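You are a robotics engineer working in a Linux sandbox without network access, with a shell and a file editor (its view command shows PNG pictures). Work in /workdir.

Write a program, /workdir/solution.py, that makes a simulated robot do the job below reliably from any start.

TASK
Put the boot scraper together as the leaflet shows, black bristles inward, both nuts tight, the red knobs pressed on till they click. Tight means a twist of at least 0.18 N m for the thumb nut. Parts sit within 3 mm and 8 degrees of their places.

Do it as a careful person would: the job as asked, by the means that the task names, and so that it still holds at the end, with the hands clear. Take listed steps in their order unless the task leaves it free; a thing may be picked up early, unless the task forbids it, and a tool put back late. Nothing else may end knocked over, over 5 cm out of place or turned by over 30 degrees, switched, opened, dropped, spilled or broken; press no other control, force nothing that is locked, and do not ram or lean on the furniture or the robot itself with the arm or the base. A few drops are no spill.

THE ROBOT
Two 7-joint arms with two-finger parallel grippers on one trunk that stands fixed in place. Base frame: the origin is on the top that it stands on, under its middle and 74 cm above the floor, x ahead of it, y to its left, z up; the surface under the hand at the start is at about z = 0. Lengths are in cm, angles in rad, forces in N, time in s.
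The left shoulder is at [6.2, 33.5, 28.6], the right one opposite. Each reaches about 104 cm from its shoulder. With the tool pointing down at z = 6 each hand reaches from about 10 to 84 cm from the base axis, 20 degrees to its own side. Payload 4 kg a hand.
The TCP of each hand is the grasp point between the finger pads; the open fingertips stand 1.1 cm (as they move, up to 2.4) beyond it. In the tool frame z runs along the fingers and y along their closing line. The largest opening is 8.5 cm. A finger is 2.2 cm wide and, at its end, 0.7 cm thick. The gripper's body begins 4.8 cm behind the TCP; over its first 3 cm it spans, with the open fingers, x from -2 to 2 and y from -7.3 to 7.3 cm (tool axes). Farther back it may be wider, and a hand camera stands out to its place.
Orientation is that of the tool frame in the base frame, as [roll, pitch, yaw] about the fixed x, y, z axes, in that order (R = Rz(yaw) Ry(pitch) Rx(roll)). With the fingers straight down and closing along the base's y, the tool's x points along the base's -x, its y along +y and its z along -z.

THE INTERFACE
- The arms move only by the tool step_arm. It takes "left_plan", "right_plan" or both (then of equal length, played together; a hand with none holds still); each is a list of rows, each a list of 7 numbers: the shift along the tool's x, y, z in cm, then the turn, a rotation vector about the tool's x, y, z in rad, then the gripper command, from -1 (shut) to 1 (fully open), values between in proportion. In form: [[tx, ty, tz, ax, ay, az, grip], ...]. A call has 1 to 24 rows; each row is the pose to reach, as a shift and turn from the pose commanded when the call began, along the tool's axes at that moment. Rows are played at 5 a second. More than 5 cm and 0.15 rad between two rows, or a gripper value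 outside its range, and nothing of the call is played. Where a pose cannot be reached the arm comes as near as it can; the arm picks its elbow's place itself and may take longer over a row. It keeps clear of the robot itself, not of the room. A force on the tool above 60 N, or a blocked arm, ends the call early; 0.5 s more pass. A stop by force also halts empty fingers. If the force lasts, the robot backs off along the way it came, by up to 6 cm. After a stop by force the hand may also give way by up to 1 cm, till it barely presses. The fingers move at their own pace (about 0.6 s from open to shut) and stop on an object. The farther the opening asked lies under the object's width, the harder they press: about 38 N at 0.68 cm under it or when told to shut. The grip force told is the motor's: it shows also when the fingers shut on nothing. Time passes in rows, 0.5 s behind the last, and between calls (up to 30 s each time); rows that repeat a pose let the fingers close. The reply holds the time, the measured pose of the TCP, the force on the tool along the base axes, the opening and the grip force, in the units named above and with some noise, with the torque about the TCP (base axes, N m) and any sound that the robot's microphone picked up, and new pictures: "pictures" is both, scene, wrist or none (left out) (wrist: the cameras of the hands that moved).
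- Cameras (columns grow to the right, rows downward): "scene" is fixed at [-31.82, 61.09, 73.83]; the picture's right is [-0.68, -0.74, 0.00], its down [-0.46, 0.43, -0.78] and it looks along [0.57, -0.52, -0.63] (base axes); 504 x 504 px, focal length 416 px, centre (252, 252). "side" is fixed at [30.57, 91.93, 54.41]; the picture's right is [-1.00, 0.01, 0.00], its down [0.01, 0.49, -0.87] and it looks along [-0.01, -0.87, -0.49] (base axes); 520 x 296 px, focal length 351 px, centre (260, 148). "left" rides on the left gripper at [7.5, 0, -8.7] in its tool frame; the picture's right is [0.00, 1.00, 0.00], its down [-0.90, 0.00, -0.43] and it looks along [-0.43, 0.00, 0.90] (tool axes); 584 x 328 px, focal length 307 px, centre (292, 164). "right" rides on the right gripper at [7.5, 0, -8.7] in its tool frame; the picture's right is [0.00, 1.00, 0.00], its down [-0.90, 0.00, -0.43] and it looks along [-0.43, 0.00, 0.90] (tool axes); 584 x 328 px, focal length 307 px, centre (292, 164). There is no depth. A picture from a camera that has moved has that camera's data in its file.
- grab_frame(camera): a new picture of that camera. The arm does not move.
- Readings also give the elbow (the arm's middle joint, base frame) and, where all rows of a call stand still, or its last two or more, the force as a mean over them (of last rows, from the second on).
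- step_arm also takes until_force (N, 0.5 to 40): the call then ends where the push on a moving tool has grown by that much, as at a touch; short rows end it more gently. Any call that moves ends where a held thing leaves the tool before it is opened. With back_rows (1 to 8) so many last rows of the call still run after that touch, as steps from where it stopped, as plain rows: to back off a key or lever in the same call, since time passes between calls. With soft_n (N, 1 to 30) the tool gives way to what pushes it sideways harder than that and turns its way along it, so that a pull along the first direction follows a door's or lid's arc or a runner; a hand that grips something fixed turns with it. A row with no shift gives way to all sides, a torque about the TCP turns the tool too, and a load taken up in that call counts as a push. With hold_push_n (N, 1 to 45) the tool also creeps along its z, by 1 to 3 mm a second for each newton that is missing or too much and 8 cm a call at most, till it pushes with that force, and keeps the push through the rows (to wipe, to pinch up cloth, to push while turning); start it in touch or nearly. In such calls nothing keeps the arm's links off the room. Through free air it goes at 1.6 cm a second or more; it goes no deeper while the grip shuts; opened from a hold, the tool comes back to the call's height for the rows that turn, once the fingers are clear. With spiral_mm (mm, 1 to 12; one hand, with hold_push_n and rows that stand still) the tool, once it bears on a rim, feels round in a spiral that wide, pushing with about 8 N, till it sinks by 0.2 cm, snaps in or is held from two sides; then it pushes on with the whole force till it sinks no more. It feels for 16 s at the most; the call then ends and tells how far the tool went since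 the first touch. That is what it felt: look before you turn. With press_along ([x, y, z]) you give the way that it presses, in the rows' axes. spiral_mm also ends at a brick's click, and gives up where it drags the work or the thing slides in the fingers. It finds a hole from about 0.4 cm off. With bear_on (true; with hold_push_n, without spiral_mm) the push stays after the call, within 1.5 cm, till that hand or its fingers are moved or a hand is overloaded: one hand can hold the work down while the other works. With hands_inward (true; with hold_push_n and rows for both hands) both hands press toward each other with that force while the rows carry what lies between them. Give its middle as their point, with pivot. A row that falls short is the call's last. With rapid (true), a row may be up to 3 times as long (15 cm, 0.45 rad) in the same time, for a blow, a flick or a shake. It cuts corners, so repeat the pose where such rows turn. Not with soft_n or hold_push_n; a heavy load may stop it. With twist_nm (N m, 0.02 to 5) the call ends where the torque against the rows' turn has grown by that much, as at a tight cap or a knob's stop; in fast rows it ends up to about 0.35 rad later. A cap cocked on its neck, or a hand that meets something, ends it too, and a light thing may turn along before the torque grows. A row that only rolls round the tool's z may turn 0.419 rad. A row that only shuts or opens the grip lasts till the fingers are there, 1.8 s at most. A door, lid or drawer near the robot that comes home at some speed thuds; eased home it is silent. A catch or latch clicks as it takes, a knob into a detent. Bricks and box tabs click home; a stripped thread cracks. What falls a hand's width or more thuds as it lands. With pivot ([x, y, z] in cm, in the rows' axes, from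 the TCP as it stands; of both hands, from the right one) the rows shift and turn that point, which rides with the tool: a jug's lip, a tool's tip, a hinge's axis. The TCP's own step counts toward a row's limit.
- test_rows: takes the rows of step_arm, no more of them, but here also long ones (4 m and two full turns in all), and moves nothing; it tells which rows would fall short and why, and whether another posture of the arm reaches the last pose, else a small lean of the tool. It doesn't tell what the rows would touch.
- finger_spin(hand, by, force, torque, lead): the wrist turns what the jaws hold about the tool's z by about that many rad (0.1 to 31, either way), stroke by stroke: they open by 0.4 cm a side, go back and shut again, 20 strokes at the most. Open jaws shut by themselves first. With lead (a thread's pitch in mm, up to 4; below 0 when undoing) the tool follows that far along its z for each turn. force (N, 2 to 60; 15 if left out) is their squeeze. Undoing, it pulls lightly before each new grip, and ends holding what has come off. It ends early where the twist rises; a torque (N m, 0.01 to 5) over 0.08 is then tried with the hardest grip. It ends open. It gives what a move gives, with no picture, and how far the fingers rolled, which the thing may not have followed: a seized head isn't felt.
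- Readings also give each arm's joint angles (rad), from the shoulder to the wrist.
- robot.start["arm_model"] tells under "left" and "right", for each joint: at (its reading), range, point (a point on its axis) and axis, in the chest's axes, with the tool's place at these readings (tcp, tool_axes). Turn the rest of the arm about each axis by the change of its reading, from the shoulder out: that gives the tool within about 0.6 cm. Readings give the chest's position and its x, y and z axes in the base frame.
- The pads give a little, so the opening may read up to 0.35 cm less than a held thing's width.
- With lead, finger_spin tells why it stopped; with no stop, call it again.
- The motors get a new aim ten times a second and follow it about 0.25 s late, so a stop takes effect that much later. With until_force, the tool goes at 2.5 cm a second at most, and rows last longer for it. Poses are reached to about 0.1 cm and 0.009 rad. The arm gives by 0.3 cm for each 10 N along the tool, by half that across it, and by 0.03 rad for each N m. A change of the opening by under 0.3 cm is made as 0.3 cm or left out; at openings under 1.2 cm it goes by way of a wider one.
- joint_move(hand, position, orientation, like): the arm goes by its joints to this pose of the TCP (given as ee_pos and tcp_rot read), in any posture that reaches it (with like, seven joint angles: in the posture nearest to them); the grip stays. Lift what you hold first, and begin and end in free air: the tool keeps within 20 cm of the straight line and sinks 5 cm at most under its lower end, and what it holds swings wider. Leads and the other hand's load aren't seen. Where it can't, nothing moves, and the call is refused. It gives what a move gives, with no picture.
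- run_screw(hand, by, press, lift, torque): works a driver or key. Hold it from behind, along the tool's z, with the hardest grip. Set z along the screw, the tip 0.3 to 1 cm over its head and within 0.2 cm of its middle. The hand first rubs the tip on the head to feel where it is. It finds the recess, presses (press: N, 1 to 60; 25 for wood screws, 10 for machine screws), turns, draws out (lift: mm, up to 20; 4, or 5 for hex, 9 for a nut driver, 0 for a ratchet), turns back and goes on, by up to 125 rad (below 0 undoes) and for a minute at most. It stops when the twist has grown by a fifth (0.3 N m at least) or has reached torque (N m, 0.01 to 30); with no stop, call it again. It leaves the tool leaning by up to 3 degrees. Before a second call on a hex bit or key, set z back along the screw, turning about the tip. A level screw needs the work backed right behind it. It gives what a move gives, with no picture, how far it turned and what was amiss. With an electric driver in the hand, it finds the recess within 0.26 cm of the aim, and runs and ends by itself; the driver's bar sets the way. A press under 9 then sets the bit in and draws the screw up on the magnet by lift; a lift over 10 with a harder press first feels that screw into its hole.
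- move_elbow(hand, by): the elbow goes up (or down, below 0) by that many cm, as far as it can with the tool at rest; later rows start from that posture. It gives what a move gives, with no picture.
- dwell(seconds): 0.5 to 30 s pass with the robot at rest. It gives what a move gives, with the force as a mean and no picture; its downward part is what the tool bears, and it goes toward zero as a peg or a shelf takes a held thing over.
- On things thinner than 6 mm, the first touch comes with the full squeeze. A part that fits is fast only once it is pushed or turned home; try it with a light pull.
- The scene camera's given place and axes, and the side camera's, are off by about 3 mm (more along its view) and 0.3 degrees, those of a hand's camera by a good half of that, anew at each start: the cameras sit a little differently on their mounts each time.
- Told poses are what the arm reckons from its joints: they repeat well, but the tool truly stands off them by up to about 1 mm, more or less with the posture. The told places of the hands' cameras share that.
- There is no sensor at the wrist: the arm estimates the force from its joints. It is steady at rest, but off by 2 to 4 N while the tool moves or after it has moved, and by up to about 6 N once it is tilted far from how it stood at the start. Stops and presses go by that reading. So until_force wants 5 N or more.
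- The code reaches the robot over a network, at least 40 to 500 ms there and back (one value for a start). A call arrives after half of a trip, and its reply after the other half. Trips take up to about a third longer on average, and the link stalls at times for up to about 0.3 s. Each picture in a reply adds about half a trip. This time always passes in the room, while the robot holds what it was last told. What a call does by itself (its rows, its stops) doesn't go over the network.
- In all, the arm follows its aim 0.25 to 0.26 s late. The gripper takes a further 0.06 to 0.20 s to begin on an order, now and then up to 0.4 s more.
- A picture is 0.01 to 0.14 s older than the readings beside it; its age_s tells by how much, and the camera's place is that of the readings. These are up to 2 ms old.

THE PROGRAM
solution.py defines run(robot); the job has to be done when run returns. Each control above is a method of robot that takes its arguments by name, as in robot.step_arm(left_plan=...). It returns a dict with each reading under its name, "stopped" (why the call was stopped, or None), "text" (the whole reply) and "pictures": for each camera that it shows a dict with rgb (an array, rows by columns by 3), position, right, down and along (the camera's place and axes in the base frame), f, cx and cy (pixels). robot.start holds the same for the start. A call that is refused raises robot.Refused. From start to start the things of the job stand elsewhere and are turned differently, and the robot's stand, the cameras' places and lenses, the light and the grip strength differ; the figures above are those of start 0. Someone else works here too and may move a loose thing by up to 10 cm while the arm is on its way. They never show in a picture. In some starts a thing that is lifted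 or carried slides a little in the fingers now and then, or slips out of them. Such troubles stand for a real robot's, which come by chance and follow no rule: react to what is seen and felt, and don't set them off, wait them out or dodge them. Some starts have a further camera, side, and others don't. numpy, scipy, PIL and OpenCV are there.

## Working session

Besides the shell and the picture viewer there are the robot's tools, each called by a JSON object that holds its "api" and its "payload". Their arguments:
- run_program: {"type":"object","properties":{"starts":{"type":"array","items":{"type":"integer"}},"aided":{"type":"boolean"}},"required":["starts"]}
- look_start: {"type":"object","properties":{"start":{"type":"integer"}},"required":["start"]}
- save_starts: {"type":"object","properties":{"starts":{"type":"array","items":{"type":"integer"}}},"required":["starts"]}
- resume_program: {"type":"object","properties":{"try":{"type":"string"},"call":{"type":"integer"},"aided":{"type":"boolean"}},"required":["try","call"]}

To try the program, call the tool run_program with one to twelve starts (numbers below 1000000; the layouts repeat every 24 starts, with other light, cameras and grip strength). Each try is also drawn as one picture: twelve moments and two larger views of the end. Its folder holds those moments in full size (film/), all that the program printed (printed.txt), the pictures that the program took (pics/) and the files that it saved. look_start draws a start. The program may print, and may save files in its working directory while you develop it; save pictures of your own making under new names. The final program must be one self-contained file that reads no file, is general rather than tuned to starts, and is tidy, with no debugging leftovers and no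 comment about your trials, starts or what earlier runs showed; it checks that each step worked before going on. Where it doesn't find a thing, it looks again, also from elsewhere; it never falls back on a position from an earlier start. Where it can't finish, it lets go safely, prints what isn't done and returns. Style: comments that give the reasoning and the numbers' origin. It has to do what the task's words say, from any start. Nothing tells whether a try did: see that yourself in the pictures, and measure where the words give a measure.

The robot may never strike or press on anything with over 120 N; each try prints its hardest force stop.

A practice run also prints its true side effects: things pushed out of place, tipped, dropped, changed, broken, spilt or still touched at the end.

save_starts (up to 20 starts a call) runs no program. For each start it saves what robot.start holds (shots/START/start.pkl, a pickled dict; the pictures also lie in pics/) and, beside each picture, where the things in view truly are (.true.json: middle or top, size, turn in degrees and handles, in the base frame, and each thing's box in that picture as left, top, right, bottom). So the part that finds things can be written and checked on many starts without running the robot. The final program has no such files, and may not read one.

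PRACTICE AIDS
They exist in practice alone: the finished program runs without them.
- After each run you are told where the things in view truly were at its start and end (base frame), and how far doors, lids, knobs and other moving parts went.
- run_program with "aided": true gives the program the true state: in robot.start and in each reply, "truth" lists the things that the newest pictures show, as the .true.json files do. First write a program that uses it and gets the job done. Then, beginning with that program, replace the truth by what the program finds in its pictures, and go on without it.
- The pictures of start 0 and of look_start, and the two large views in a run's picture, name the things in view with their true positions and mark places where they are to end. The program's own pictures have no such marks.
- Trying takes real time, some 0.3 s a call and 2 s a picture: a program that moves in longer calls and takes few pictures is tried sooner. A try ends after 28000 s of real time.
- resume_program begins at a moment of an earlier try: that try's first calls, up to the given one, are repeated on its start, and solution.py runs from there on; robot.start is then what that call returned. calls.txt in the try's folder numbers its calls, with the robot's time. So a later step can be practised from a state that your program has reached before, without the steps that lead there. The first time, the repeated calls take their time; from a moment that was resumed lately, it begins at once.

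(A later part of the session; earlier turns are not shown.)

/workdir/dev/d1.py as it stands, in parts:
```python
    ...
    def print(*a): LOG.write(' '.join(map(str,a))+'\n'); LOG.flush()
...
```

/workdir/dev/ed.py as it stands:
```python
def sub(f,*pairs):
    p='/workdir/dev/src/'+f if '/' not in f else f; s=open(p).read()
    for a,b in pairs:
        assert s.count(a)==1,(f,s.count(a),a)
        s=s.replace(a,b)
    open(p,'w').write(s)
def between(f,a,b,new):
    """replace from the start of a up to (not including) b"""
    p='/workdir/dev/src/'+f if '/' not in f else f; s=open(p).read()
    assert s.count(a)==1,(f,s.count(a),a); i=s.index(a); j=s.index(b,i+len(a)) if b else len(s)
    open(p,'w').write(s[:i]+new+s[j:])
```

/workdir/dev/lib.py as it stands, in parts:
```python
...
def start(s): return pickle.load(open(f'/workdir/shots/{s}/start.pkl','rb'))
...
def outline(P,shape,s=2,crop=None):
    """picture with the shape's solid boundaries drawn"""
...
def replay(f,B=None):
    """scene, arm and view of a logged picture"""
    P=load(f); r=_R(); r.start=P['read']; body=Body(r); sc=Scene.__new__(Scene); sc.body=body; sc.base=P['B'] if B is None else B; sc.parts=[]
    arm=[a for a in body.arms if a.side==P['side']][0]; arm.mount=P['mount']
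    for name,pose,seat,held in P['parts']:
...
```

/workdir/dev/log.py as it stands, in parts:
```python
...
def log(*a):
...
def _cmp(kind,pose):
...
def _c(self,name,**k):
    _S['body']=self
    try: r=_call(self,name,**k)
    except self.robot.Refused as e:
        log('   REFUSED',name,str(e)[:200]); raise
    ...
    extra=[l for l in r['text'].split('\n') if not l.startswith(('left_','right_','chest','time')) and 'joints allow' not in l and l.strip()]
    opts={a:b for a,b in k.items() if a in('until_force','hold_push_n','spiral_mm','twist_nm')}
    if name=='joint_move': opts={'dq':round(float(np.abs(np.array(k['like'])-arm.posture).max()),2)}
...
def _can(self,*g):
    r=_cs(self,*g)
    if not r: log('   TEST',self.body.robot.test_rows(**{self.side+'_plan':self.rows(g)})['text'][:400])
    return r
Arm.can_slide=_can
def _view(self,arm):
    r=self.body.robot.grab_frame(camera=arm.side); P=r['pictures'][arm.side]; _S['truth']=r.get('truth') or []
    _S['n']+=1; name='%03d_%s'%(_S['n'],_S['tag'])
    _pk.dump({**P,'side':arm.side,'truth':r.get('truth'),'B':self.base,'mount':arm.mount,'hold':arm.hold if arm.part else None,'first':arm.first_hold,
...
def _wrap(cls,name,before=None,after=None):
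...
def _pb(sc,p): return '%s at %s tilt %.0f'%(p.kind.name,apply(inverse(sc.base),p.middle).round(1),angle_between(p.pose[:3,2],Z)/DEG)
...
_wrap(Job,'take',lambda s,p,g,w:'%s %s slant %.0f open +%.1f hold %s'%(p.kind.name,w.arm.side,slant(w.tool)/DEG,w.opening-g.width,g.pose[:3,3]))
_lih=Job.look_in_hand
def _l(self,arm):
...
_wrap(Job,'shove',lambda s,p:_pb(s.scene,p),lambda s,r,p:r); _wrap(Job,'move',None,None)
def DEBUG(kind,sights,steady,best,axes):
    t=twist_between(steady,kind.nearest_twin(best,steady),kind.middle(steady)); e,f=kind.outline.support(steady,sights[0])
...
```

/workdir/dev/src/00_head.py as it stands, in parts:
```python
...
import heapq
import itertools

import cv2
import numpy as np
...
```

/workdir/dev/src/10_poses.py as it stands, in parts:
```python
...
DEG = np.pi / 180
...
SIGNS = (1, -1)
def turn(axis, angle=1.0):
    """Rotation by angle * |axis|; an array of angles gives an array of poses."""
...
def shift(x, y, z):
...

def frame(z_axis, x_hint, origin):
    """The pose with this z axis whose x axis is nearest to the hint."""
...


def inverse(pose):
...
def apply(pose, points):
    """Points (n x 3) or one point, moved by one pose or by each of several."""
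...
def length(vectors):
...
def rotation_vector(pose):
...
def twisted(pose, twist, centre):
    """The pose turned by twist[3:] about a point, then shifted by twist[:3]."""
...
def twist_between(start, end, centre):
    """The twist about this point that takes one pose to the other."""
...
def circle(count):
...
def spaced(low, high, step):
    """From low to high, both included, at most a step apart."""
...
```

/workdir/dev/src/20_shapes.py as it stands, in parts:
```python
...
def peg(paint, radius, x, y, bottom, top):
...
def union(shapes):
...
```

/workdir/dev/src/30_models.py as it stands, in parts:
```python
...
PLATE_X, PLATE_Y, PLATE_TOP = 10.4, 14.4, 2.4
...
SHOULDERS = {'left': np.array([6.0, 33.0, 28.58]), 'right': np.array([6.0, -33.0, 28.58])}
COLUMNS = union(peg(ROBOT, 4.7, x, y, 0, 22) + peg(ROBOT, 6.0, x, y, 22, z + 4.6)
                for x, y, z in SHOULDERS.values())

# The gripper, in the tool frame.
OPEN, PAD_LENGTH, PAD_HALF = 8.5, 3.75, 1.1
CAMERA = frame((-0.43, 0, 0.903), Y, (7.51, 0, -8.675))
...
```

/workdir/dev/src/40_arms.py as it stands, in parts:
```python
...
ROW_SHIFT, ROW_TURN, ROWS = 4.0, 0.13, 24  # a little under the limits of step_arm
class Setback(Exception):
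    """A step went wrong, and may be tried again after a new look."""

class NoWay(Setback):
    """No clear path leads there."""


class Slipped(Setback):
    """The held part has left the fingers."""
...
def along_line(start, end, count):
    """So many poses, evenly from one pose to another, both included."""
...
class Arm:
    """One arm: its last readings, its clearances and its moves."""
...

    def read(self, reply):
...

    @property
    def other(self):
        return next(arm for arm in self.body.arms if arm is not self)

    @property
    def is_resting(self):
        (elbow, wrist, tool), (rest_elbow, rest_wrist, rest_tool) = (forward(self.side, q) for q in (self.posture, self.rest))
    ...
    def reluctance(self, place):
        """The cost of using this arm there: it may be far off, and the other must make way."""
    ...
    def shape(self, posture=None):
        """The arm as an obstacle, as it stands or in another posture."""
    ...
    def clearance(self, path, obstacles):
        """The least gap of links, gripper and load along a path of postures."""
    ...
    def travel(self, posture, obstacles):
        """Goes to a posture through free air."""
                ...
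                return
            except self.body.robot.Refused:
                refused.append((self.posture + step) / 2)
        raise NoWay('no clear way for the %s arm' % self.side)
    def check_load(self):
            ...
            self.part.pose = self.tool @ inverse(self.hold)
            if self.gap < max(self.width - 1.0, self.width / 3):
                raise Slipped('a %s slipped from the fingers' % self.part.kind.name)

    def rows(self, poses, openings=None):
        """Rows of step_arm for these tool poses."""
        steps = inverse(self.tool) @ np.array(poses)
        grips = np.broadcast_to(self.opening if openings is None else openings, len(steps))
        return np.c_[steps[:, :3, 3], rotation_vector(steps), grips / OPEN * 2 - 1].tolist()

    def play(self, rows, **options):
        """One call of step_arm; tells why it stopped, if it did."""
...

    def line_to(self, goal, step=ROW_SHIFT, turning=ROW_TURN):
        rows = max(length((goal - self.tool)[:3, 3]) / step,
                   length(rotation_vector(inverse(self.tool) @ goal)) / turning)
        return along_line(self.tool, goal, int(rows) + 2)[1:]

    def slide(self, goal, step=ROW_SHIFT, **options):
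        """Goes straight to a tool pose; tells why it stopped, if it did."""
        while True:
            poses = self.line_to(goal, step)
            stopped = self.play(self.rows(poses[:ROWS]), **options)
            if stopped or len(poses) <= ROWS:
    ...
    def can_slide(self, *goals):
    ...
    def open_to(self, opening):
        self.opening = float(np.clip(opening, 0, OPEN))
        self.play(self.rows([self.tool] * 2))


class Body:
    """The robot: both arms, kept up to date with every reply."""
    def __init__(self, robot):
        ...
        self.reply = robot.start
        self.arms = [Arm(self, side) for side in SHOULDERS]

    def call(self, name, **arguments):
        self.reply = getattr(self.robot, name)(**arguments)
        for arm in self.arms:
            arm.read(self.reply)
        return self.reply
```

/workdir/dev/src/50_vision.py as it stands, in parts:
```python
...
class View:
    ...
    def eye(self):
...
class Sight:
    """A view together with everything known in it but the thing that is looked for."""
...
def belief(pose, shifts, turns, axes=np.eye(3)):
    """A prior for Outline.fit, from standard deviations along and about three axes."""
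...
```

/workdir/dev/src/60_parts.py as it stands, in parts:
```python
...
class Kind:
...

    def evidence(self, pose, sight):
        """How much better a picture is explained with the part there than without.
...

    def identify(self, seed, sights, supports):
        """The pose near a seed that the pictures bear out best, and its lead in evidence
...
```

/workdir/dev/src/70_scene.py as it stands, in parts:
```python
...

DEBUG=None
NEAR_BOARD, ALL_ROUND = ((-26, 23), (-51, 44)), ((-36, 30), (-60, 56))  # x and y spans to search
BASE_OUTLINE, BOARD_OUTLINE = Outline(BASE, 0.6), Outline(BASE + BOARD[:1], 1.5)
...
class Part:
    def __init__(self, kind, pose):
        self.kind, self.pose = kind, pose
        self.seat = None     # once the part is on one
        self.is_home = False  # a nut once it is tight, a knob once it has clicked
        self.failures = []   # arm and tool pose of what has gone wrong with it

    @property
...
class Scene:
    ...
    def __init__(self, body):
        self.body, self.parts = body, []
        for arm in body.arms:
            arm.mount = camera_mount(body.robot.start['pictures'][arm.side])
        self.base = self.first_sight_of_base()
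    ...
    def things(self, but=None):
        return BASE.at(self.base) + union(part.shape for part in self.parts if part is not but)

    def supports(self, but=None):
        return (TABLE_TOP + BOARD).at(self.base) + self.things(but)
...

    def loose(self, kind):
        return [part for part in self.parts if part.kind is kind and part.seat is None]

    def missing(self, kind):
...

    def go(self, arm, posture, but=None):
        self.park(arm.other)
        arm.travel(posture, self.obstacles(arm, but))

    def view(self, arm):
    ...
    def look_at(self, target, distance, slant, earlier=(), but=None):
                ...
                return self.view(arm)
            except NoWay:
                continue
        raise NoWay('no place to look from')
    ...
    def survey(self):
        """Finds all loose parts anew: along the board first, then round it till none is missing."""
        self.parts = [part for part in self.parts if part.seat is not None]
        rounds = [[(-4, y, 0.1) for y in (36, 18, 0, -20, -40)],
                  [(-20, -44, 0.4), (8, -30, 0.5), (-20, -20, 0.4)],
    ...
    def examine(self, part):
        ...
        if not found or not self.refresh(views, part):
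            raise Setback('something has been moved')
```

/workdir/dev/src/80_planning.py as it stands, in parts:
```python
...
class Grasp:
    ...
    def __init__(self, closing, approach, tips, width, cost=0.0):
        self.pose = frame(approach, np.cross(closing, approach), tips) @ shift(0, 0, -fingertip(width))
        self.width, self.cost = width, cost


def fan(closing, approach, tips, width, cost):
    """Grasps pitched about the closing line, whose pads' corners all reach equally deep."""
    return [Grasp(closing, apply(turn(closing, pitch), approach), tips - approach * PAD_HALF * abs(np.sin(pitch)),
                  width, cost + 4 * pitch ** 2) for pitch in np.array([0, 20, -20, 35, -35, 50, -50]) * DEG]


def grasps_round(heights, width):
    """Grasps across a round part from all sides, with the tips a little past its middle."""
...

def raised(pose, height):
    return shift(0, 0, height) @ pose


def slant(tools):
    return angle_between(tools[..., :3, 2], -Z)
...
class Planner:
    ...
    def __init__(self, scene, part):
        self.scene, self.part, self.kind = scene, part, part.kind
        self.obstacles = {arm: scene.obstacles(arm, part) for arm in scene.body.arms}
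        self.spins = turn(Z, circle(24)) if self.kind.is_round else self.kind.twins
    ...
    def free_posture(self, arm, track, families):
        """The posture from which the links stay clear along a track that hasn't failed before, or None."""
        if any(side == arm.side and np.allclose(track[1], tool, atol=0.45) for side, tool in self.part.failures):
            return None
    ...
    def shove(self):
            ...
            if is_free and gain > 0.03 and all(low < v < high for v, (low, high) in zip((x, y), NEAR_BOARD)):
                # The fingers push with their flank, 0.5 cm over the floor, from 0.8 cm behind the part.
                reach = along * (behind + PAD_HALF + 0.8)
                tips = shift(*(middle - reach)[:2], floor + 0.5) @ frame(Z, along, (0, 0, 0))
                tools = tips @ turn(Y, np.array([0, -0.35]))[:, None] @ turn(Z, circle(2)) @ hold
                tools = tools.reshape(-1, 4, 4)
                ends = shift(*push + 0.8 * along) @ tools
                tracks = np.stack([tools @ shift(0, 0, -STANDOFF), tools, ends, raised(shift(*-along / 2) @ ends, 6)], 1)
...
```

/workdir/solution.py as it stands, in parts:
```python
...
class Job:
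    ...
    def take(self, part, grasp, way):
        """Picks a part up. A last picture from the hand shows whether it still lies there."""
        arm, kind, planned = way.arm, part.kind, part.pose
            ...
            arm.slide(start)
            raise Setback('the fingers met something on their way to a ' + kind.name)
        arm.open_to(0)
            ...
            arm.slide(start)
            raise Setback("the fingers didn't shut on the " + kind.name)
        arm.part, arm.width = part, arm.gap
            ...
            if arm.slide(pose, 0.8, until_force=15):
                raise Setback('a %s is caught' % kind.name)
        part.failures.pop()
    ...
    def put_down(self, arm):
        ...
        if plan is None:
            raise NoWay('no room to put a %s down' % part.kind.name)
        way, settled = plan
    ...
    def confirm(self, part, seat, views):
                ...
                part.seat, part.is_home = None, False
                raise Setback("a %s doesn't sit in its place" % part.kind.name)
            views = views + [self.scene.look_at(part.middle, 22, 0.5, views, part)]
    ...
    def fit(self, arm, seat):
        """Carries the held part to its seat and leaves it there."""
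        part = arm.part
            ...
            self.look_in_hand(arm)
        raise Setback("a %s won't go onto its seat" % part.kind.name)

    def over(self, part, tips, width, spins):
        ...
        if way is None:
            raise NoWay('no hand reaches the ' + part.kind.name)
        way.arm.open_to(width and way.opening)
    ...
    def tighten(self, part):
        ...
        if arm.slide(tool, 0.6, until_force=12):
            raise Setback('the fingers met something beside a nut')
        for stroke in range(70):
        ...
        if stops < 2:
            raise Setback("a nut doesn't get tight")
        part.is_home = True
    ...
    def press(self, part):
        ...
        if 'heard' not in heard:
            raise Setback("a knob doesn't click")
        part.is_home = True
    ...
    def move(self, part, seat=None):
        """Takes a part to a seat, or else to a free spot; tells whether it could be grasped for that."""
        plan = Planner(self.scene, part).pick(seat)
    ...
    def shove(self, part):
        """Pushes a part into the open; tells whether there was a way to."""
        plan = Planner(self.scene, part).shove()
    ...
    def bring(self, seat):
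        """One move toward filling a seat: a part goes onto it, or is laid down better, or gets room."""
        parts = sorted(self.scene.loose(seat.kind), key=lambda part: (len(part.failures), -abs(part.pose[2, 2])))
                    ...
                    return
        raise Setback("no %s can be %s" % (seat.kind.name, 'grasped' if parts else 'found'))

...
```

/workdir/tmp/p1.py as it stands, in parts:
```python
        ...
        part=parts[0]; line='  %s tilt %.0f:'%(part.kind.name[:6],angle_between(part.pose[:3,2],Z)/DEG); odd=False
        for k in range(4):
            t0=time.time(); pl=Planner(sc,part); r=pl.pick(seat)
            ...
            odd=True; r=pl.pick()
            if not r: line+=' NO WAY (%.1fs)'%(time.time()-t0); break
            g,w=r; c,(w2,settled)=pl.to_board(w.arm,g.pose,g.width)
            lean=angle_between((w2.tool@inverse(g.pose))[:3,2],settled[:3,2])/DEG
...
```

```bash
cd /workdir && cp -r dev/src tmp/src_ctx3 && cat > dev/src/90_job.py <<'E'


# ---------------------------------------------------------------- the job

TOUCH = 8.0      # the force reading drifts by up to 6 N, so less would stop the arm in free air
TWIST = 0.3      # N m; the 0.18 that is asked, and 0.12 for the wrist's friction in the reading
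STROKE = 0.6     # the fingers clear the bar's tabs within this angle of its length, either way
NUT_WIDTH = 2.6  # across the flats of its twelve-sided head
KNOB_TOP = 2.09


class Job:
    """The moves that make up the work, and their order."""

    def __init__(self, scene):
        self.scene, self.body = scene, scene.body

    @contextlib.contextmanager
    def following(self, way):
        """Goes to the start of a way. One that comes to grief isn't planned again."""
        try:
            self.scene.go(way.arm, way.posture)
            if not way.arm.can_slide(way.tool, *way.exit):
                raise NoWay("the %s arm can't reach there" % way.arm.side)
            yield way.arm
        except Setback:
            self.scene.failures.append((way.arm.side, way.tool))
            raise

    # ---- taking and holding

    def last_look(self, arm, part):
        """Checks from above a part that all is still in place, and returns the small
        motion that takes the part from where it was thought to be to where it shows."""
        kind, before, view = part.kind, part.pose, self.scene.view(arm)
        sights = self.scene.sights([view], part.middle, part)
        if sights and self.scene.refresh([view], part):
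            prior = belief(before, (0.12, 0.12, 0.05), (0.02, 0.02, 0.03))
            part.pose = kind.outline.fit(before, sights, (0.4, 0.25, 0.15), prior)
            if kind.shows(part.pose, sights):
                return shift(*part.middle - kind.middle(before)) if kind.is_round else part.pose @ inverse(before)
        raise Setback('something has been moved')

    def take(self, part, grasp, way):
        """Picks a part up."""
        kind = part.kind
        way.arm.open_to(way.opening)
        with self.following(way) as arm:
            seen = self.last_look(arm, part)
            start, tool, *exit_poses = (seen @ pose for pose in (way.start, way.tool, *way.exit))
            if arm.slide(tool @ shift(0, 0, -2.5), until_force=12) or arm.slide(tool, 0.6, until_force=12):
                arm.slide(start)
                raise Setback('the fingers met something on their way to a ' + kind.name)
            arm.open_to(0)
            if not -0.45 < arm.gap - grasp.width < 0.35 or arm.gap < 0.1:
                arm.open_to(way.opening)
                arm.slide(start)
                raise Setback("the fingers didn't shut on the " + kind.name)
            arm.part, arm.width = part, arm.gap
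            arm.hold = arm.first_hold = grasp.squared(kind, inverse(part.pose) @ arm.tool)
            if any(arm.slide(pose, 0.8, until_force=15) for pose in exit_poses):
                arm.slide(tool, 0.8, until_force=TOUCH)
                arm.let_go(way.opening)
                arm.slide(start, 1.0, until_force=20)
                raise Setback('a %s is caught' % kind.name)
        self.scene.look_in_hand(arm)

    def put_down(self, arm):
        """Lays the held part on a free spot, as near to upright as can be."""
        part = arm.part
        plan = Planner(self.scene, part).to_board(arm, arm.hold, arm.width)[1]
        if plan is None:
            raise NoWay('no room to put a %s down' % part.kind.name)
        way, settled = plan
        with self.following(way):
            if not arm.slide(raised(way.tool, 1.0), 1.0, until_force=TOUCH):
                arm.slide(raised(way.tool, -0.25), 0.2, until_force=5)
            arm.let_go(way.opening)
            part.pose = settled
            arm.slide(arm.tool @ shift(0, 0, -5), 0.6, until_force=20)

    def shove(self, part):
        """Pushes a part into the open; tells whether there was a way to."""
        plan = Planner(self.scene, part).shove()
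        if plan is None:
            return False
        way, pose = plan
        way.arm.open_to(0)
        with self.following(way) as arm:
            if not self.scene.refresh([self.scene.view(arm)]):
                raise Setback('something has been moved')
            if arm.slide(way.tool, 0.8, until_force=12):
                arm.slide(way.start)
                raise Setback('the fingers met something beside a ' + part.kind.name)
            pushed, lifted = way.exit
            is_stuck = arm.slide(pushed, 0.5, until_force=12)
            arm.slide(shift(*(lifted - pushed)[:3, 3]) @ arm.tool, 1.0, until_force=15)
            if is_stuck:
                raise Setback("a %s won't slide" % part.kind.name)
        part.pose = pose
        return True

    # ---- fitting

    def insert(self, way, seat):
        """Lowers the held part onto its seat, and tells whether it went all the way."""
        arm, part = way.arm, way.arm.part
        # Twice, the second time from just over the guide, one picture shows both part and scraper.
        for height in (0.7, 0.3):
            view = self.scene.look_in_hand(arm)
            target = part.kind.nearest_twin(self.scene.base_in([view], part) @ seat.pose, part.pose)
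            goal = raised(target @ arm.hold, seat.proud)
            change = twist_between(way.tool, goal, goal[:3, 3])
            if length(change[:3]) > 0.7 or length(change[3:]) > 6 * DEG:
                return False  # it has slid in the fingers, so the room for them must be checked anew
            arm.slide(raised(goal, seat.entry - seat.proud + height), until_force=12)

        def height_left():
            return (arm.tool - goal)[2, 3]

        # The lowest thing that a part could stand on instead is a rib, 0.65 cm over its seat.
        for _ in range(3):
            down = (-arm.tool[2, :3]).tolist()
            arm.slide(raised(arm.tool, -0.3 - height_left()), 0.35, until_force=TOUCH)
            arm.stay(5, hold_push_n=10, press_along=down)
            if height_left() > 0.4:
                arm.stay(3, hold_push_n=12, press_along=down, spiral_mm=3)
            if height_left() <= 0.4:
                return True
        return False

    def fit(self, arm, seat):
        """Carries the held part to its seat and leaves it there."""
        part, clicks = arm.part, self.body.clicks
        for _ in range(3):
            way = Planner(self.scene, part).to_seat(arm, arm.hold, arm.width, seat)[1]
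            if way is None:
                break
            with self.following(way):
                if self.insert(way, seat):
                    arm.let_go(way.opening)
                    arm.slide(raised(arm.tool, 6), 1.0, until_force=20)
                    if not self.scene.confirm(part, seat, seat.proud, [self.scene.view(arm)]):
                        raise Setback("a %s doesn't sit in its place" % part.kind.name)
                    part.seat, part.is_home = seat, part.kind is KNOB and self.body.clicks > clicks
                    return
                arm.slide(raised(arm.tool, (way.start - arm.tool)[2, 3]), 1.0, until_force=25)
                self.scene.look_in_hand(arm)
        raise Setback("a %s won't go onto its seat" % part.kind.name)

    def way_over(self, part, tips, width, spins=None):
        """The Way down to a seated part, till the fingertips are so high over its seat."""
        hold, planner = Grasp(Y, -Z, tips * Z, width).pose, Planner(self.scene, part)
        way = cheapest([(arm.reluctance(part.middle), arm) for arm in self.body.arms],
                       lambda arm: planner.to_seat(arm, hold, width, part.seat, spins))[1]
        if way is None:
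            self.scene.failures.clear()
            raise NoWay('no hand reaches the ' + part.kind.name)
        return way

    def aimed(self, way):
        """The working pose of a way on the scraper, set right by a picture from its start."""
        return self.scene.base_in([self.scene.view(way.arm)]) @ inverse(self.scene.base) @ way.tool

    def tighten(self, part):
        """Screws a nut down till the twist rises, which takes some six turns, and sees that it is down.

        The stud stands too near the middle brush for the fingers to go round, so the
        hand works in short strokes. The torque reading is coarse: three must agree.
        """
        way, loose, stops = self.way_over(part, 0.75, NUT_WIDTH, turn(Z, circle(2))), NUT_WIDTH + 0.6, []
        way.arm.open_to(way.opening)
        with self.following(way) as arm:
            tool = self.aimed(way)
            is_on = not arm.slide(tool, 0.6, until_force=12)
            while is_on and len(stops) < 50 and sum(stops[-4:]) < 3:
                arm.open_to(loose)
                if len(stops) % 10 == 1:
                    arm.slide(tool)
                arm.roll_to(tool @ turn(Z, -STROKE), 0.4)
                arm.open_to(0)
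                is_on = abs(arm.gap - NUT_WIDTH) < 0.4
                # The first stroke presses a little, so that the thread takes.
                options = {'twist_nm': TWIST} if stops else {'hold_push_n': 6}
                stops.append(is_on and bool(arm.roll_to(tool @ turn(Z, STROKE), 0.15, **options)))
            arm.open_to(loose)
            arm.roll_to(tool, 0.4)
            arm.slide(raised(tool, 6), 1.0, until_force=20)
            part.is_home = sum(stops[-4:]) >= 3 and self.scene.confirm(part, part.seat, 0, [self.scene.view(arm)])
            if not part.is_home:
                raise Setback("a nut doesn't get tight")

    def press(self, part):
        """Presses a knob on with the shut fingertips, harder and harder till it clicks."""
        way, clicks = self.way_over(part, KNOB_TOP + 0.8, 0), self.body.clicks
        way.arm.open_to(0)
        with self.following(way) as arm:
            tool = self.aimed(way)
            arm.slide(raised(tool, -1.2), 0.35, until_force=TOUCH)
            for force in (20, 30, 38, 45):
                if self.body.clicks == clicks:
                    arm.stay(8, hold_push_n=force)
            # A push fit may need all of 45 N, and the reading may be 4 N high. The arm gives
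            # 0.3 cm per 10 N, so this adds 9 N and stays under the 60 N at which it stops.
            if self.body.clicks == clicks:
                arm.play([[0, 0, 0.27, 0, 0, 0, -1]] * 5)
            arm.slide(raised(tool, 6))
            part.is_home = self.body.clicks > clicks
            if not part.is_home:
                raise Setback("a knob doesn't click")

    # ---- the order of work

    def move(self, part, seat=None):
        """Takes a part to a seat, or else to a free spot; tells whether it could be grasped for that."""
        plan = Planner(self.scene, part).pick(seat)
        if plan is None:
            return False
        grasp, way = plan
        self.take(part, grasp, way)
        if seat:
            self.fit(way.arm, seat)
        else:
            self.put_down(way.arm)
        return True

    def bring(self, seat):
        """One move toward filling a seat: a part goes onto it, or is laid down better, or gets room."""
        scene = self.scene
        # Whatever lies loose on the scraper is in the way, so it goes first. Then the easiest part.
        parts = [part for part in scene.loose(*KINDS) if scene.is_on_plate(part)]
        parts += sorted((part for part in scene.loose(seat.kind) if part not in parts),
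                        key=lambda part: (scene.failures_near(part), -abs(part.pose[2, 2])))
        for part in parts:
            scene.examine(part)
            if scene.adopt(part) or (part.kind is seat.kind and self.move(part, seat)) or self.move(part):
                return
        for part in parts:
            if self.shove(part):
                return
            for other in scene.neighbours(part):
                scene.examine(other)
                if self.move(other) or self.shove(other):
                    return
        scene.failures.clear()
        raise Setback('no %s can be %s' % (seat.kind.name, 'grasped' if scene.loose(seat.kind) else 'found'))

    def steps_left(self):
        """What is still to do, in the leaflet's order: its name, its seat and the move toward it."""
        steps = []
        for seat in SEATS:
            part = self.scene.part_on(seat)
            if part is None:
                steps.append(('put on a ' + seat.kind.name, seat, functools.partial(self.bring, seat)))
            elif seat.kind is NUT and not part.is_home:
                steps.append(('tighten a thumb nut', seat, functools.partial(self.tighten, part)))
            elif seat.kind is KNOB and not part.is_home:
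                steps.append(('press a red knob home', seat, functools.partial(self.press, part)))
        return steps

    def free_hands(self):
        """Puts down what a hand still holds. With no spot in reach, it is lowered onto what lies beneath."""
        for arm in self.body.arms:
            for _ in range(3):
                with contextlib.suppress(Setback):
                    if arm.part:
                        self.put_down(arm)
            with contextlib.suppress(Slipped):
                if arm.part:
                    tool = arm.tool
                    arm.slide(raised(tool, -tool[2, 3]), 0.5, until_force=TOUCH)
                    arm.let_go(arm.width + 1)
                    arm.slide(tool, 1.0, until_force=20)

    def take_stock(self, kind):
        """Finds everything anew. Parts of the kind at hand are not yet held down, so they are checked too."""
        for part in [part for part in self.scene.parts if part.seat and part.kind is kind and not part.is_home]:
            heights = (part.seat.proud, part.seat.proud / 2, 0) if kind is NUT else (0,)
            if not any(self.scene.confirm(part, part.seat, height, []) for height in heights):
                part.seat = None
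        self.scene.survey()

    def work(self):
        """Works through the steps. It gives up after 25 moves in a row that complete none."""
        is_known, in_vain = False, 0
        while (steps := self.steps_left()) and in_vain < 25:
            _, seat, step = steps[0]
            try:
                if is_known:
                    step()
                else:
                    self.take_stock(seat.kind)
                    is_known = True
            except Setback as setback:
                print('Setback: %s.' % setback)
                is_known &= isinstance(setback, NoWay) and not any(arm.part for arm in self.body.arms)
                self.free_hands()
            in_vain = in_vain + 1 if self.steps_left()[:1] and self.steps_left()[0][:2] == steps[0][:2] else 0


def run(robot):
    try:
        job = Job(Scene(Body(robot)))
    except Setback as setback:
        print('Nothing is done: %s.' % setback)
        return
    job.work()
    for arm in job.body.arms:
        try:
            job.scene.park(arm)
        except Setback as setback:
            print("The %s arm isn't parked: %s." % (arm.side, setback))
    left = [name for name, _, _ in job.steps_left()]
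    print('Not done: %s.' % ', '.join(left) if left else 'The boot scraper is put together.')
E
python3 - <<'E'
exec(open('/workdir/dev/ed.py').read())
sub('00_head.py',("import itertools\n","import itertools\nimport re\n"))
sub('30_models.py',("""                for x, y, z in SHOULDERS.values())
""","""                for x, y, z in SHOULDERS.values())
# The robot keeps the fingers' linkage farther off these than their size asks, as test_rows tells.
SELF_GUARD = peg(ROBOT, 5.4, 0, 0, 4.5, 10) + union(peg(ROBOT, 6.4, x, y, 5, 15) for x, y, _ in SHOULDERS.values())
"""))
sub('40_arms.py',
('''class NoWay(Setback):
    """No clear path leads there."""
''','''class NoWay(Setback):
    """No clear path leads there; nothing has been disturbed."""
'''),
('''            except self.body.robot.Refused:
''','''            except NoWay:
'''),
('''            if self.gap < max(self.width - 1.0, self.width / 3):
                raise Slipped('a %s slipped from the fingers' % self.part.kind.name)
''','''            if self.gap < max(self.width - 1.0, self.width / 3):
                name, self.part = self.part.kind.name, None
                raise Slipped('a %s slipped from the fingers' % name)
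'''),
('''    def line_to(self, goal, step=ROW_SHIFT, turning=ROW_TURN):
        rows = max(length((goal - self.tool)[:3, 3]) / step,
                   length(rotation_vector(inverse(self.tool) @ goal)) / turning)
        return along_line(self.tool, goal, int(rows) + 2)[1:]

''','''    def stay(self, count, **options):
        """So many rows without a move, for the fingers or for a push."""
        return self.play(self.rows([self.tool] * count), **options)

    def roll_to(self, goal, step, **options):
        """Only rolls about the tool's z, to the roll of a pose; tells why it stopped, if it did."""
        angles = spaced(0, rotation_vector(inverse(self.tool) @ goal)[2] or step / 100, step)[1:]
        return self.play([[0, 0, 0, 0, 0, float(angle), self.opening / OPEN * 2 - 1] for angle in angles], **options)

'''),
('''            poses = self.line_to(goal, step)
''','''            rows = max(length((goal - self.tool)[:3, 3]) / step,
                       length(rotation_vector(inverse(self.tool) @ goal)) / ROW_TURN)
            poses = along_line(self.tool, goal, int(rows) + 2)[1:]
'''),
('''    def rows(self, poses, openings=None):
        """Rows of step_arm for these tool poses."""
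        steps = inverse(self.tool) @ np.array(poses)
        grips = np.broadcast_to(self.opening if openings is None else openings, len(steps))
        return np.c_[steps[:, :3, 3], rotation_vector(steps), grips / OPEN * 2 - 1].tolist()
''','''    def rows(self, poses):
        """Rows of step_arm for these tool poses."""
        steps = inverse(self.tool) @ np.array(poses)
        return np.c_[steps[:, :3, 3], rotation_vector(steps), np.full(len(steps), self.grip)].round(5).tolist()
'''),
("float(angle), self.opening / OPEN * 2 - 1]","float(angle), self.grip]"),
('''    @property
    def is_resting(self):''','''    @property
    def grip(self):
        return self.opening / OPEN * 2 - 1

    @property
    def is_resting(self):'''),
('''        self.play(self.rows([self.tool] * 2))
''','''        self.stay(2)

    def let_go(self, opening):
        self.part = None
        self.open_to(opening)
'''),
('''        self.arms = [Arm(self, side) for side in SHOULDERS]
''','''        self.arms = [Arm(self, side) for side in SHOULDERS]
        self.clicks = 0  # how many have been heard
'''),
('''        self.reply = getattr(self.robot, name)(**arguments)
''','''        try:
            self.reply = getattr(self.robot, name)(**arguments)
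        except self.robot.Refused as refusal:
            raise NoWay('the robot refused a move (%s)' % refusal) from None
        self.clicks += bool(re.search('heard:.*(snap|click)', self.reply['text']))
'''))
sub('70_scene.py',("DEBUG=None\n",""),
("        self.failures = []   # arm and tool pose of what has gone wrong with it\n",""),
("        self.seat = None     # once","        self.seat = None      # once"),
("""        self.body, self.parts = body, []
""","""        self.body, self.parts = body, []
        self.failures = []  # the arm's side and the tool's pose of each way that has gone wrong
"""),
('''    def loose(self, kind):
        return [part for part in self.parts if part.kind is kind and part.seat is None]
''','''    def loose(self, *kinds):
        return [part for part in self.parts if part.kind in kinds and part.seat is None]

    def part_on(self, seat):
        return next((part for part in self.parts if part.seat is seat), None)

    def is_on_plate(self, part):
        return np.all(np.abs(apply(inverse(self.base), part.middle)[:2]) < (PLATE_X, PLATE_Y))

    def neighbours(self, part):
        """The loose parts that are near enough to keep fingers from this one."""
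        cloud = apply(part.pose, part.kind.points)
        return [other for other in self.loose(*KINDS)
                if other is not part and other.shape.clearance(cloud, enough=5) < 4]

    def failures_near(self, part):
        return sum(length(tool[:3, 3] - part.middle) < part.kind.outline.radius + 3 for _, tool in self.failures)
'''),
('''    def go(self, arm, posture, but=None):
        self.park(arm.other)
        arm.travel(posture, self.obstacles(arm, but))
''','''    def go(self, arm, posture):
        self.park(arm.other)
        arm.travel(posture, self.obstacles(arm, arm.part))
'''),
('''            raise Setback('something has been moved')
''','''            raise Setback('something has been moved')

    def look_in_hand(self, arm):
        """Takes a picture and finds the held part between the fingers, where it may have slid."""
        part, kind, view = arm.part, arm.part.kind, self.view(arm)
        sight, axes, pads = Sight(view, self.things(part)), arm.tool[:3, :3], apply(arm.tool, 1.5 * Z)
        expected = arm.tool @ inverse(arm.first_hold)
        steady = kind.outline.fit(expected, [sight], (0.3, 0.2, 0.15),
                                  belief(expected, (0.08, 0.03, 0.05), (0.01, 0.015, 0.01), axes))
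        slid = []
        for x, z, pitch in itertools.product((-0.7, 0, 0.7), (0, 0.7), (-0.25, 0, 0.25)):
            pose = twisted(expected, np.r_[axes @ (x, 0, z), axes[:, 1] * pitch], pads)
            slid.append(kind.outline.fit(pose, [sight], (0.7, 0.45, 0.3, 0.2, 0.15),
                                         belief(pose, (1, 0.05, 1), (0.02, 0.3, 0.03), axes)))
        # One picture says little about depth, so a slide has to explain it clearly better.
        best = max(slid, key=lambda pose: kind.evidence(pose, sight))
        has_slid = kind.evidence(best, sight) > 1.1 * kind.evidence(steady, sight) + 15
        if DEBUG: DEBUG(kind, [sight], steady, best, axes)
        part.pose = kind.nearest_twin(best if has_slid else steady, expected)
        arm.hold = inverse(part.pose) @ arm.tool
        if has_slid:
            arm.first_hold = arm.hold
        return view

    def confirm(self, part, seat, height, views):
        """Whether a part sits so high over its seat, seen from two sides, or from more in doubt."""
        kind, nominal = part.kind, raised(seat.pose, height)
        part.pose = kind.nearest_twin(self.base @ nominal, part.pose)
        while len(views) < 4:
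            views = views + [self.look_at(part.middle, 22, 0.7, views, part)]
            sights = self.sights(views, part.middle, part)
            if len(sights) > 1:
                expected = kind.nearest_twin(self.base_in(views, part) @ nominal, part.pose)
                seen = kind.refit(expected, sights)
                if DEBUG: log('   confirm', twist_between(expected, kind.nearest_twin(seen, expected), kind.middle(expected)) * [1, 1, 1, 57, 57, 57], kind.shows(seen, sights), len(sights))
                if kind.is_at(seen, expected) and kind.shows(seen, sights):
                    return True
        return False

    def adopt(self, part):
        """Takes note of a loose part that lies on a free seat as it should; tells whether it does."""
        for seat in SEATS:
            if seat.kind is part.kind and not self.part_on(seat) and any(
                    part.kind.is_at(part.pose, raised(self.base @ seat.pose, height)) for height in (0, seat.proud)):
                part.seat = seat
        return part.seat is not None
'''),
("NEAR_BOARD, ALL_ROUND =","DEBUG = None\nNEAR_BOARD, ALL_ROUND ="))
sub('60_parts.py',('''    def evidence(self, pose, sight):''','''    def is_at(self, pose, place):
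        """Whether a pose is within the task's 3 mm and 8 degrees of a place. The round parts
        sit on pins, which keep them upright; their tilt shows too poorly to ask as much."""
        distance, angle = self.apart(pose, place)
        return distance < 0.3 and angle < (15 if self.is_round else 6) * DEG

    def evidence(self, pose, sight):'''),
('''    def identify(self, seed''','''    def refit(self, expected, sights):
        """The best pose of a part that may stand higher than expected, or askew."""
        twists = [np.r_[rise * Z, 0, 0, 0] for rise in (0, 0.5, 1.0)]
        twists += [np.r_[0.5 * Z, 0.15 * s * axis] for s in SIGNS for axis in (X, Y)]
        guesses = [twisted(expected, twist, self.middle(expected)) for twist in twists]
        poses = [self.outline.fit(pose, sights, (0.4, 0.3, 0.2, 0.15), belief(pose, (0.3,) * 3, (0.1,) * 3))
                 for pose in guesses]
        return max(poses, key=lambda pose: sum(self.evidence(pose, sight) for sight in sights))

    def identify(self, seed'''))
sub('80_planning.py',
('''        self.width, self.cost = width, cost

''','''        self.width, self.cost = width, cost

    def squared(self, kind, hold):
        """A hold as it is once the pads have centred the part and squared it up. Only the
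        part's place and pitch between them stay as they were."""
        planned = inverse(self.pose)
        twist = twist_between(planned, kind.nearest_twin(inverse(hold), planned), kind.middle(planned))
        return inverse(twisted(planned, twist * [1, 0, 1, 0, 1, 0], kind.middle(planned)))

'''),
("scene.obstacles(arm, part) for arm","scene.obstacles(arm, part) + SELF_GUARD for arm"),
("in self.part.failures):","in self.scene.failures):"),
('''                # The fingers push with their flank, 0.5 cm over the floor, from 0.8 cm behind the part.
                reach = along * (behind + PAD_HALF + 0.8)
                tips = shift(*(middle - reach)[:2], floor + 0.5) @ frame(Z, along, (0, 0, 0))
                tools = tips @ turn(Y, np.array([0, -0.35]))[:, None] @ turn(Z, circle(2)) @ hold
                tools = tools.reshape(-1, 4, 4)
''','''                # The fingers push 0.5 cm over the floor, from 0.8 cm behind the part. The hand
                # is upright, or leans back or aside.
                tips = frame(Z, along, (*(middle - along * (behind + PAD_HALF + 0.8))[:2], floor + 0.5))
                leans = [np.eye(4)] + [raised(turn(axis, angle), PAD_HALF * np.sin(angle))
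                                       for axis in (-Y, X, -X) for angle in (20 * DEG, 35 * DEG)]
                tools = (tips @ np.array(leans)[:, None] @ turn(Z, circle(4)) @ hold).reshape(-1, 4, 4)
'''))
sub('10_poses.py',('''def frame(z_axis''','''def raised(pose, height):
    return shift(0, 0, height) @ pose


def frame(z_axis'''))
sub('80_planning.py',('''def raised(pose, height):
    return shift(0, 0, height) @ pose


''',''))
E
dev/build.sh; timeout 500 python3 tmp/p1.py 0 23 2>&1 | tail -40
```

```text
2082 solution.py
start 0 13
Traceback (most recent call last):
  File "/workdir/tmp/p1.py", line 31, in <module>
    t0=time.time(); pl=Planner(sc,part); r=pl.pick(seat)
                                           ~~~~~~~^^^^^^
  File "/workdir/dev/src/80_planning.py", line 251, in pick
    return cheapest(candidates, complete, 60)[1]
           ~~~~~~~~^^^^^^^^^^^^^^^^^^^^^^^^^^
  File "/workdir/dev/src/80_planning.py", line 97, in cheapest
    more, result = complete(*candidate)
                   ~~~~~~~~^^^^^^^^^^^^
  File "/workdir/dev/src/80_planning.py", line 248, in complete
    cost, way = self.way(arm, track, families, grasp.pose, grasp.width, -STANDOFF * track[1, :3, 2])
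                ~~~~~~~~^^^^^^^^^^^^^^^^^^^^^^^^^^^^^^^^^^^^^^^^^^^^^^^^^^^^^^^^^^^^^^^^^^^^^^^^^^^^
  File "/workdir/dev/src/80_planning.py", line 156, in way
    posture = self.free_posture(arm, track, families) if np.isfinite(crowding(gap)) else None
              ~~~~~~~~~~~~~~~~~^^^^^^^^^^^^^^^^^^^^^^
  File "/workdir/dev/src/80_planning.py", line 148, in free_posture
    if any(side == arm.side and np.allclose(track[1], tool, atol=0.45) for side, tool in self.scene.failures):
                                                                                         ^^^^^^^^^^^^^^^^^^^
AttributeError: 'Scene' object has no attribute 'failures'. Did you mean: 'fixtures'?
```

```bash
cd /workdir && python3 - <<'E'
exec(open('/workdir/dev/ed.py').read())
sub('40_arms.py',('''                name, self.part = self.part.kind.name, None
                raise Slipped('a %s slipped from the fingers' % name)
''','''                part, self.part = self.part, None
                part.is_lost = True
                raise Slipped('a %s slipped from the fingers' % part.kind.name)
'''))
sub('70_scene.py',("        self.is_home = False  # a nut once it is tight, a knob once it has clicked\n","        self.is_home = False  # a nut once it is tight, a knob once it has clicked\n        self.is_lost = False  # once it has slipped from the fingers\n"),
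("if part is not but)\n\n    def supports","if part is not but and not part.is_lost)\n\n    def supports"),
('''        self.parts = [part for part in self.parts if part.seat is not None]
        rounds =''','''        rounds ='''))
sub('/workdir/tmp/p1.py',("sc.parts=[]\n","sc.parts=[]; sc.failures=[]\n"),
("            if not r: line+=' NO WAY (%.1fs)'%(time.time()-t0); break\n","""            if not r:
                r=pl.shove()
                if not r: line+=' NO WAY (%.1fs)'%(time.time()-t0); break
                w,pose=r; line+=' shove %s slant %.0f by %s (%.1fs)\\n        '%(w.arm.side,slant(w.tool)/DEG,(pose-part.pose)[:3,3],time.time()-t0); part.pose=pose; continue
"""),("range(4):","range(5):"))
sub('/workdir/dev/lib.py',("sc.parts=[]\n","sc.parts=[]; sc.failures=[]\n"))
s=open('dev/log.py').read()
a=s.index("_lih=Job"); b=s.index("def DEBUG")
s=s[:a]+'''_lih=Scene.look_in_hand
def _l(self,arm):
    old=arm.part.pose; tag=_S['tag']; _S['tag']='hand'
    try: v=_lih(self,arm)
    finally: _S['tag']=tag
    t=twist_between(old,arm.part.pose,arm.part.kind.middle(old)); R=arm.tool[:3,:3]
    log('   in hand moved',t[:3]@R,t[3:]@R/DEG,_cmp(arm.part.kind,arm.part.pose)); return v
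Scene.look_in_hand=_l
_wrap(Job,'put_down',lambda s,a:'',lambda s,r,a:'')
_wrap(Job,'insert',lambda s,w,seat:'seat %d %s slant %.0f open +%.1f'%(SEATS.index(seat),w.arm.side,slant(w.tool)/DEG,w.opening-w.arm.width),lambda s,r,w,seat:'%s off %s'%(r,(w.arm.tool-w.tool)[:3,3]))
_wrap(Scene,'confirm',None,lambda s,r,p,*a:'%s %s %s'%(r,p.kind.name,_cmp(p.kind,p.pose)))
_wrap(Scene,'adopt'); _wrap(Job,'fit'); _wrap(Job,'take_stock')
_wrap(Job,'tighten',lambda s,p:'',lambda s,r,p:''); _wrap(Job,'press',lambda s,p:'',lambda s,r,p:'')
_wrap(Job,'shove',lambda s,p:_pb(s.scene,p),lambda s,r,p:r); _wrap(Job,'move',None,None)
_print=print
def print(*a,**k):
    if 'file' not in k:
        log('PRINT',*a); _S['setbacks']=_S.get('setbacks',0)+1
    _print(*a,**k)
    if 'file' not in k and _S['setbacks']==9: raise RuntimeError('too many setbacks')
'''+s[b:]
s=s.replace("except self.robot.Refused as e:","except NoWay as e:")
open('dev/log.py','w').write(s)
E
dev/build.sh dev/log.py; (timeout 550 python3 tmp/p1.py 0 23 2 4 18 5 > tmp/a0.txt 2>&1 & timeout 550 python3 tmp/p1.py 22 6 14 1 3 7 > tmp/a1.txt 2>&1; wait); cat tmp/a0.txt tmp/a1.txt
```

```text
2173 solution.py
start 0 13
  sole b tilt 92: l slant 50 open 1.4 cost 7.0 > board 15.4 slant 66 lean 40 at [-9. 30.] (4.3s)
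         l slant 20 open 1.4 cost 0.5 > seat 5.1 open 0.6 (0.2s)
  thumb  tilt 0: l slant 30 open 1.4 cost 0.0 > board 3.4 slant 15 lean 15 at [-12. -39.] (1.1s)
         l slant 0 open 1.4 cost 0.0 > seat 1.5 open 1.4 (0.9s)
start 23 13
  sole b tilt 90: l slant 50 open 1.4 cost 7.0 > board 14.8 slant 66 lean 40 at [-9. 30.] (4.2s)
         l slant 20 open 1.4 cost 0.5 > seat 5.8 open 0.6 (0.2s)
  red kn tilt 41: l slant 21 open 1.4 cost 0.8 > board 4.1 slant 30 lean 15 at [-6. 24.] (1.3s)
         l slant 15 open 1.4 cost 0.8 > seat 1.5 open 1.4 (0.4s)
start 2 13
  sole b tilt 0: l slant 20 open 1.4 cost 0.5 > seat 3.3 open 0.9 (0.3s)
  sole b tilt 0: l slant 20 open 1.4 cost 0.5 > seat 5.0 open 0.6 (0.4s)
  thumb  tilt 23: r slant 53 open 1.4 cost 0.8 > board 2.8 slant 15 lean 15 at [-6. 24.] (0.9s)
         l slant 15 open 1.4 cost 0.0 > seat 3.1 open 0.6 (0.6s)
  thumb  tilt 59: l slant 29 open 1.4 cost 0.8 > board 2.8 slant 15 lean 15 at [-12. -36.] (1.1s)
         l slant 0 open 1.4 cost 0.0 > seat 1.5 open 1.4 (0.8s)
start 4 13
  sole b tilt 0: l slant 20 open 1.4 cost 0.5 > seat 5.3 open 0.6 (0.5s)
  sole b tilt 0: l slant 20 open 1.4 cost 0.5 > seat 5.6 open 0.6 (0.5s)
  thumb  tilt 57: l slant 18 open 1.4 cost 0.0 > board 22.3 slant 15 lean 0 at [-7. 24.] (0.9s)
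         l slant 45 open 1.4 cost 0.8 > board 4.0 slant 30 lean 15 at [-6. 24.] (1.5s)
         l slant 15 open 1.4 cost 0.0 > seat 2.3 open 0.9 (0.7s)
  red kn tilt 0: r slant 15 open 1.4 cost 0.8 > seat 1.5 open 1.4 (0.3s)
start 18 13
  sole b tilt 0: l slant 20 open 1.4 cost 0.5 > seat 3.1 open 0.9 (0.2s)
  sole b tilt 0: l slant 20 open 1.4 cost 5.0 > seat 5.0 open 0.6 (0.1s)
  sole b tilt 0: l slant 20 open 1.4 cost 0.5 > seat 5.1 open 0.6 (0.3s)
  thumb  tilt 53: l slant 14 open 1.4 cost 0.8 > board 4.5 slant 30 lean 15 at [-6. 27.] (1.1s)
         l slant 15 open 1.4 cost 0.0 > seat 3.4 open 0.9 (0.5s)
  side b tilt 14: r slant 30 open 1.4 cost 0.5 > seat 2.5 open 1.4 (0.1s)
start 5 13
  sole b tilt 0: l slant 20 open 1.4 cost 0.5 > seat 5.3 open 0.6 (0.5s)
  sole b tilt 0: l slant 20 open 1.4 cost 0.5 > seat 5.6 open 0.6 (0.5s)
  red kn tilt 0: r slant 45 open 1.4 cost 1.6 > board 3.2 slant 30 lean 15 at [  0. -24.] (1.6s)
         r slant 0 open 1.4 cost 0.0 > seat 0.5 open 1.4 (0.4s)
  red kn tilt 89: r slant 46 open 1.4 cost 0.0 > board 23.7 slant 30 lean 15 at [-7. 23.] (1.3s)
         l slant 30 open 1.4 cost 0.8 > board 6.1 slant 30 lean 30 at [  9. -24.] (3.2s)
         r slant 0 open 1.4 cost 0.0 > seat 0.6 open 1.4 (0.5s)
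start 22 13
  sole b tilt 6: r slant 6 open 1.4 cost 0.0 > seat 3.4 open 0.6 (0.4s)
  thumb  tilt 90: r slant 30 open 0.9 cost 0.8 > board 22.8 slant 15 lean 15 at [-5. 24.] (1.1s)
         l slant 15 open 1.4 cost 0.0 > board 21.8 slant 15 lean 0 at [  5. -24.] (1.2s)
         r slant 30 open 1.4 cost 0.8 > board 8.2 slant 45 lean 15 at [-6. 24.] (1.7s)
         l slant 15 open 1.4 cost 0.0 > seat 2.3 open 0.9 (0.7s)
  side b tilt 0: r slant 20 open 1.4 cost 0.5 > seat 2.4 open 1.4 (0.1s)
  side b tilt 12: r slant 12 open 1.4 cost 0.0 > seat 0.8 open 1.4 (0.0s)
  red kn tilt 87: l slant 18 open 1.4 cost 0.0 > board 21.6 slant 15 lean 0 at [ -4. -24.] (1.3s)
         r slant 30 open 1.4 cost 1.6 > board 5.3 slant 45 lean 15 at [-6. 27.] (2.5s)
         l slant 15 open 1.4 cost 0.8 > seat 1.5 open 1.4 (0.4s)
start 6 13
  sole b tilt 0: l slant 20 open 1.4 cost 0.5 > seat 2.3 open 1.4 (0.2s)
  thumb  tilt 0: l slant 30 open 0.9 cost 0.0 > board 2.5 slant 15 lean 15 at [  9. -24.] (1.0s)
         l slant 0 open 1.4 cost 0.0 > seat 1.5 open 1.4 (0.9s)
  side b tilt 13: r slant 13 open 1.4 cost 0.0 > seat 1.5 open 1.4 (0.1s)
  side b tilt 165: r slant 15 open 1.4 cost 0.0 > seat 0.7 open 1.4 (0.0s)
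  red kn tilt 0: r slant 15 open 1.4 cost 0.8 > seat 1.5 open 1.4 (0.4s)
  red kn tilt 35: l slant 23 open 1.4 cost 0.8 > seat 1.8 open 1.4 (0.2s)
start 14 13
  sole b tilt 0: l slant 20 open 0.6 cost 0.5 > seat 3.2 open 0.9 (0.4s)
  sole b tilt 0: l slant 20 open 1.4 cost 0.5 > seat 5.2 open 0.6 (0.4s)
  sole b tilt 8: l slant 17 open 1.4 cost 0.5 > seat 5.6 open 0.6 (0.5s)
  thumb  tilt 0: l slant 30 open 1.4 cost 0.0 > board 2.9 slant 15 lean 15 at [  9. -21.] (1.0s)
         l slant 0 open 1.4 cost 0.0 > seat 0.7 open 1.4 (0.6s)
  side b tilt 12: r slant 12 open 1.4 cost 0.0 > seat 0.6 open 1.4 (0.1s)
  side b tilt 168: r slant 12 open 1.4 cost 0.0 > seat 1.6 open 1.4 (0.1s)
  red kn tilt 0: l slant 15 open 1.4 cost 0.8 > seat 1.8 open 1.4 (0.3s)
  red kn tilt 179: l slant 31 open 1.4 cost 0.8 > board 25.2 slant 45 lean 15 at [  8. -25.] (1.6s)
         l slant 30 open 1.4 cost 1.6 > board 4.7 slant 45 lean 15 at [-6. 24.] (1.9s)
         l slant 15 open 1.4 cost 0.8 > seat 1.5 open 1.4 (0.4s)
start 1 13
  sole b tilt 0: l slant 20 open 1.4 cost 0.5 > seat 5.1 open 0.6 (0.3s)
  thumb  tilt 13: r slant 13 open 1.4 cost 0.0 > seat 0.7 open 1.4 (0.9s)
  side b tilt 0: r slant 20 open 1.4 cost 0.5 > seat 2.4 open 1.4 (0.1s)
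  side b tilt 15: shove left slant 0 by [-4.959  0.182  0.   ] (1.6s)
         l slant 25 open 1.4 cost 3.0 > board 2.3 slant 20 lean 0 at [  3. -25.] (1.6s)
         r slant 0 open 1.4 cost 0.0 > seat 0.7 open 1.4 (0.1s)
  red kn tilt 0: r slant 0 open 0.9 cost 0.0 > seat 0.6 open 1.4 (0.4s)
start 3 13
  sole b tilt 0: l slant 20 open 1.4 cost 0.5 > seat 3.1 open 0.9 (0.1s)
  sole b tilt 0: l slant 20 open 0.9 cost 0.5 > seat 5.0 open 0.6 (0.3s)
  thumb  tilt 0: l slant 15 open 1.4 cost 0.0 > seat 2.7 open 0.9 (0.5s)
  red kn tilt 0: r slant 15 open 1.4 cost 0.8 > seat 1.6 open 1.4 (0.3s)
start 7 13
  sole b tilt 17: l slant 17 open 1.4 cost 0.0 > seat 3.4 open 0.6 (0.4s)
  thumb  tilt 0: r slant 45 open 1.4 cost 0.8 > board 4.3 slant 30 lean 15 at [-6. 24.] (1.2s)
         l slant 0 open 1.4 cost 0.0 > seat 0.7 open 1.4 (0.5s)
  thumb  tilt 0: r slant 15 open 1.4 cost 0.0 > seat 3.6 open 0.9 (0.6s)
```

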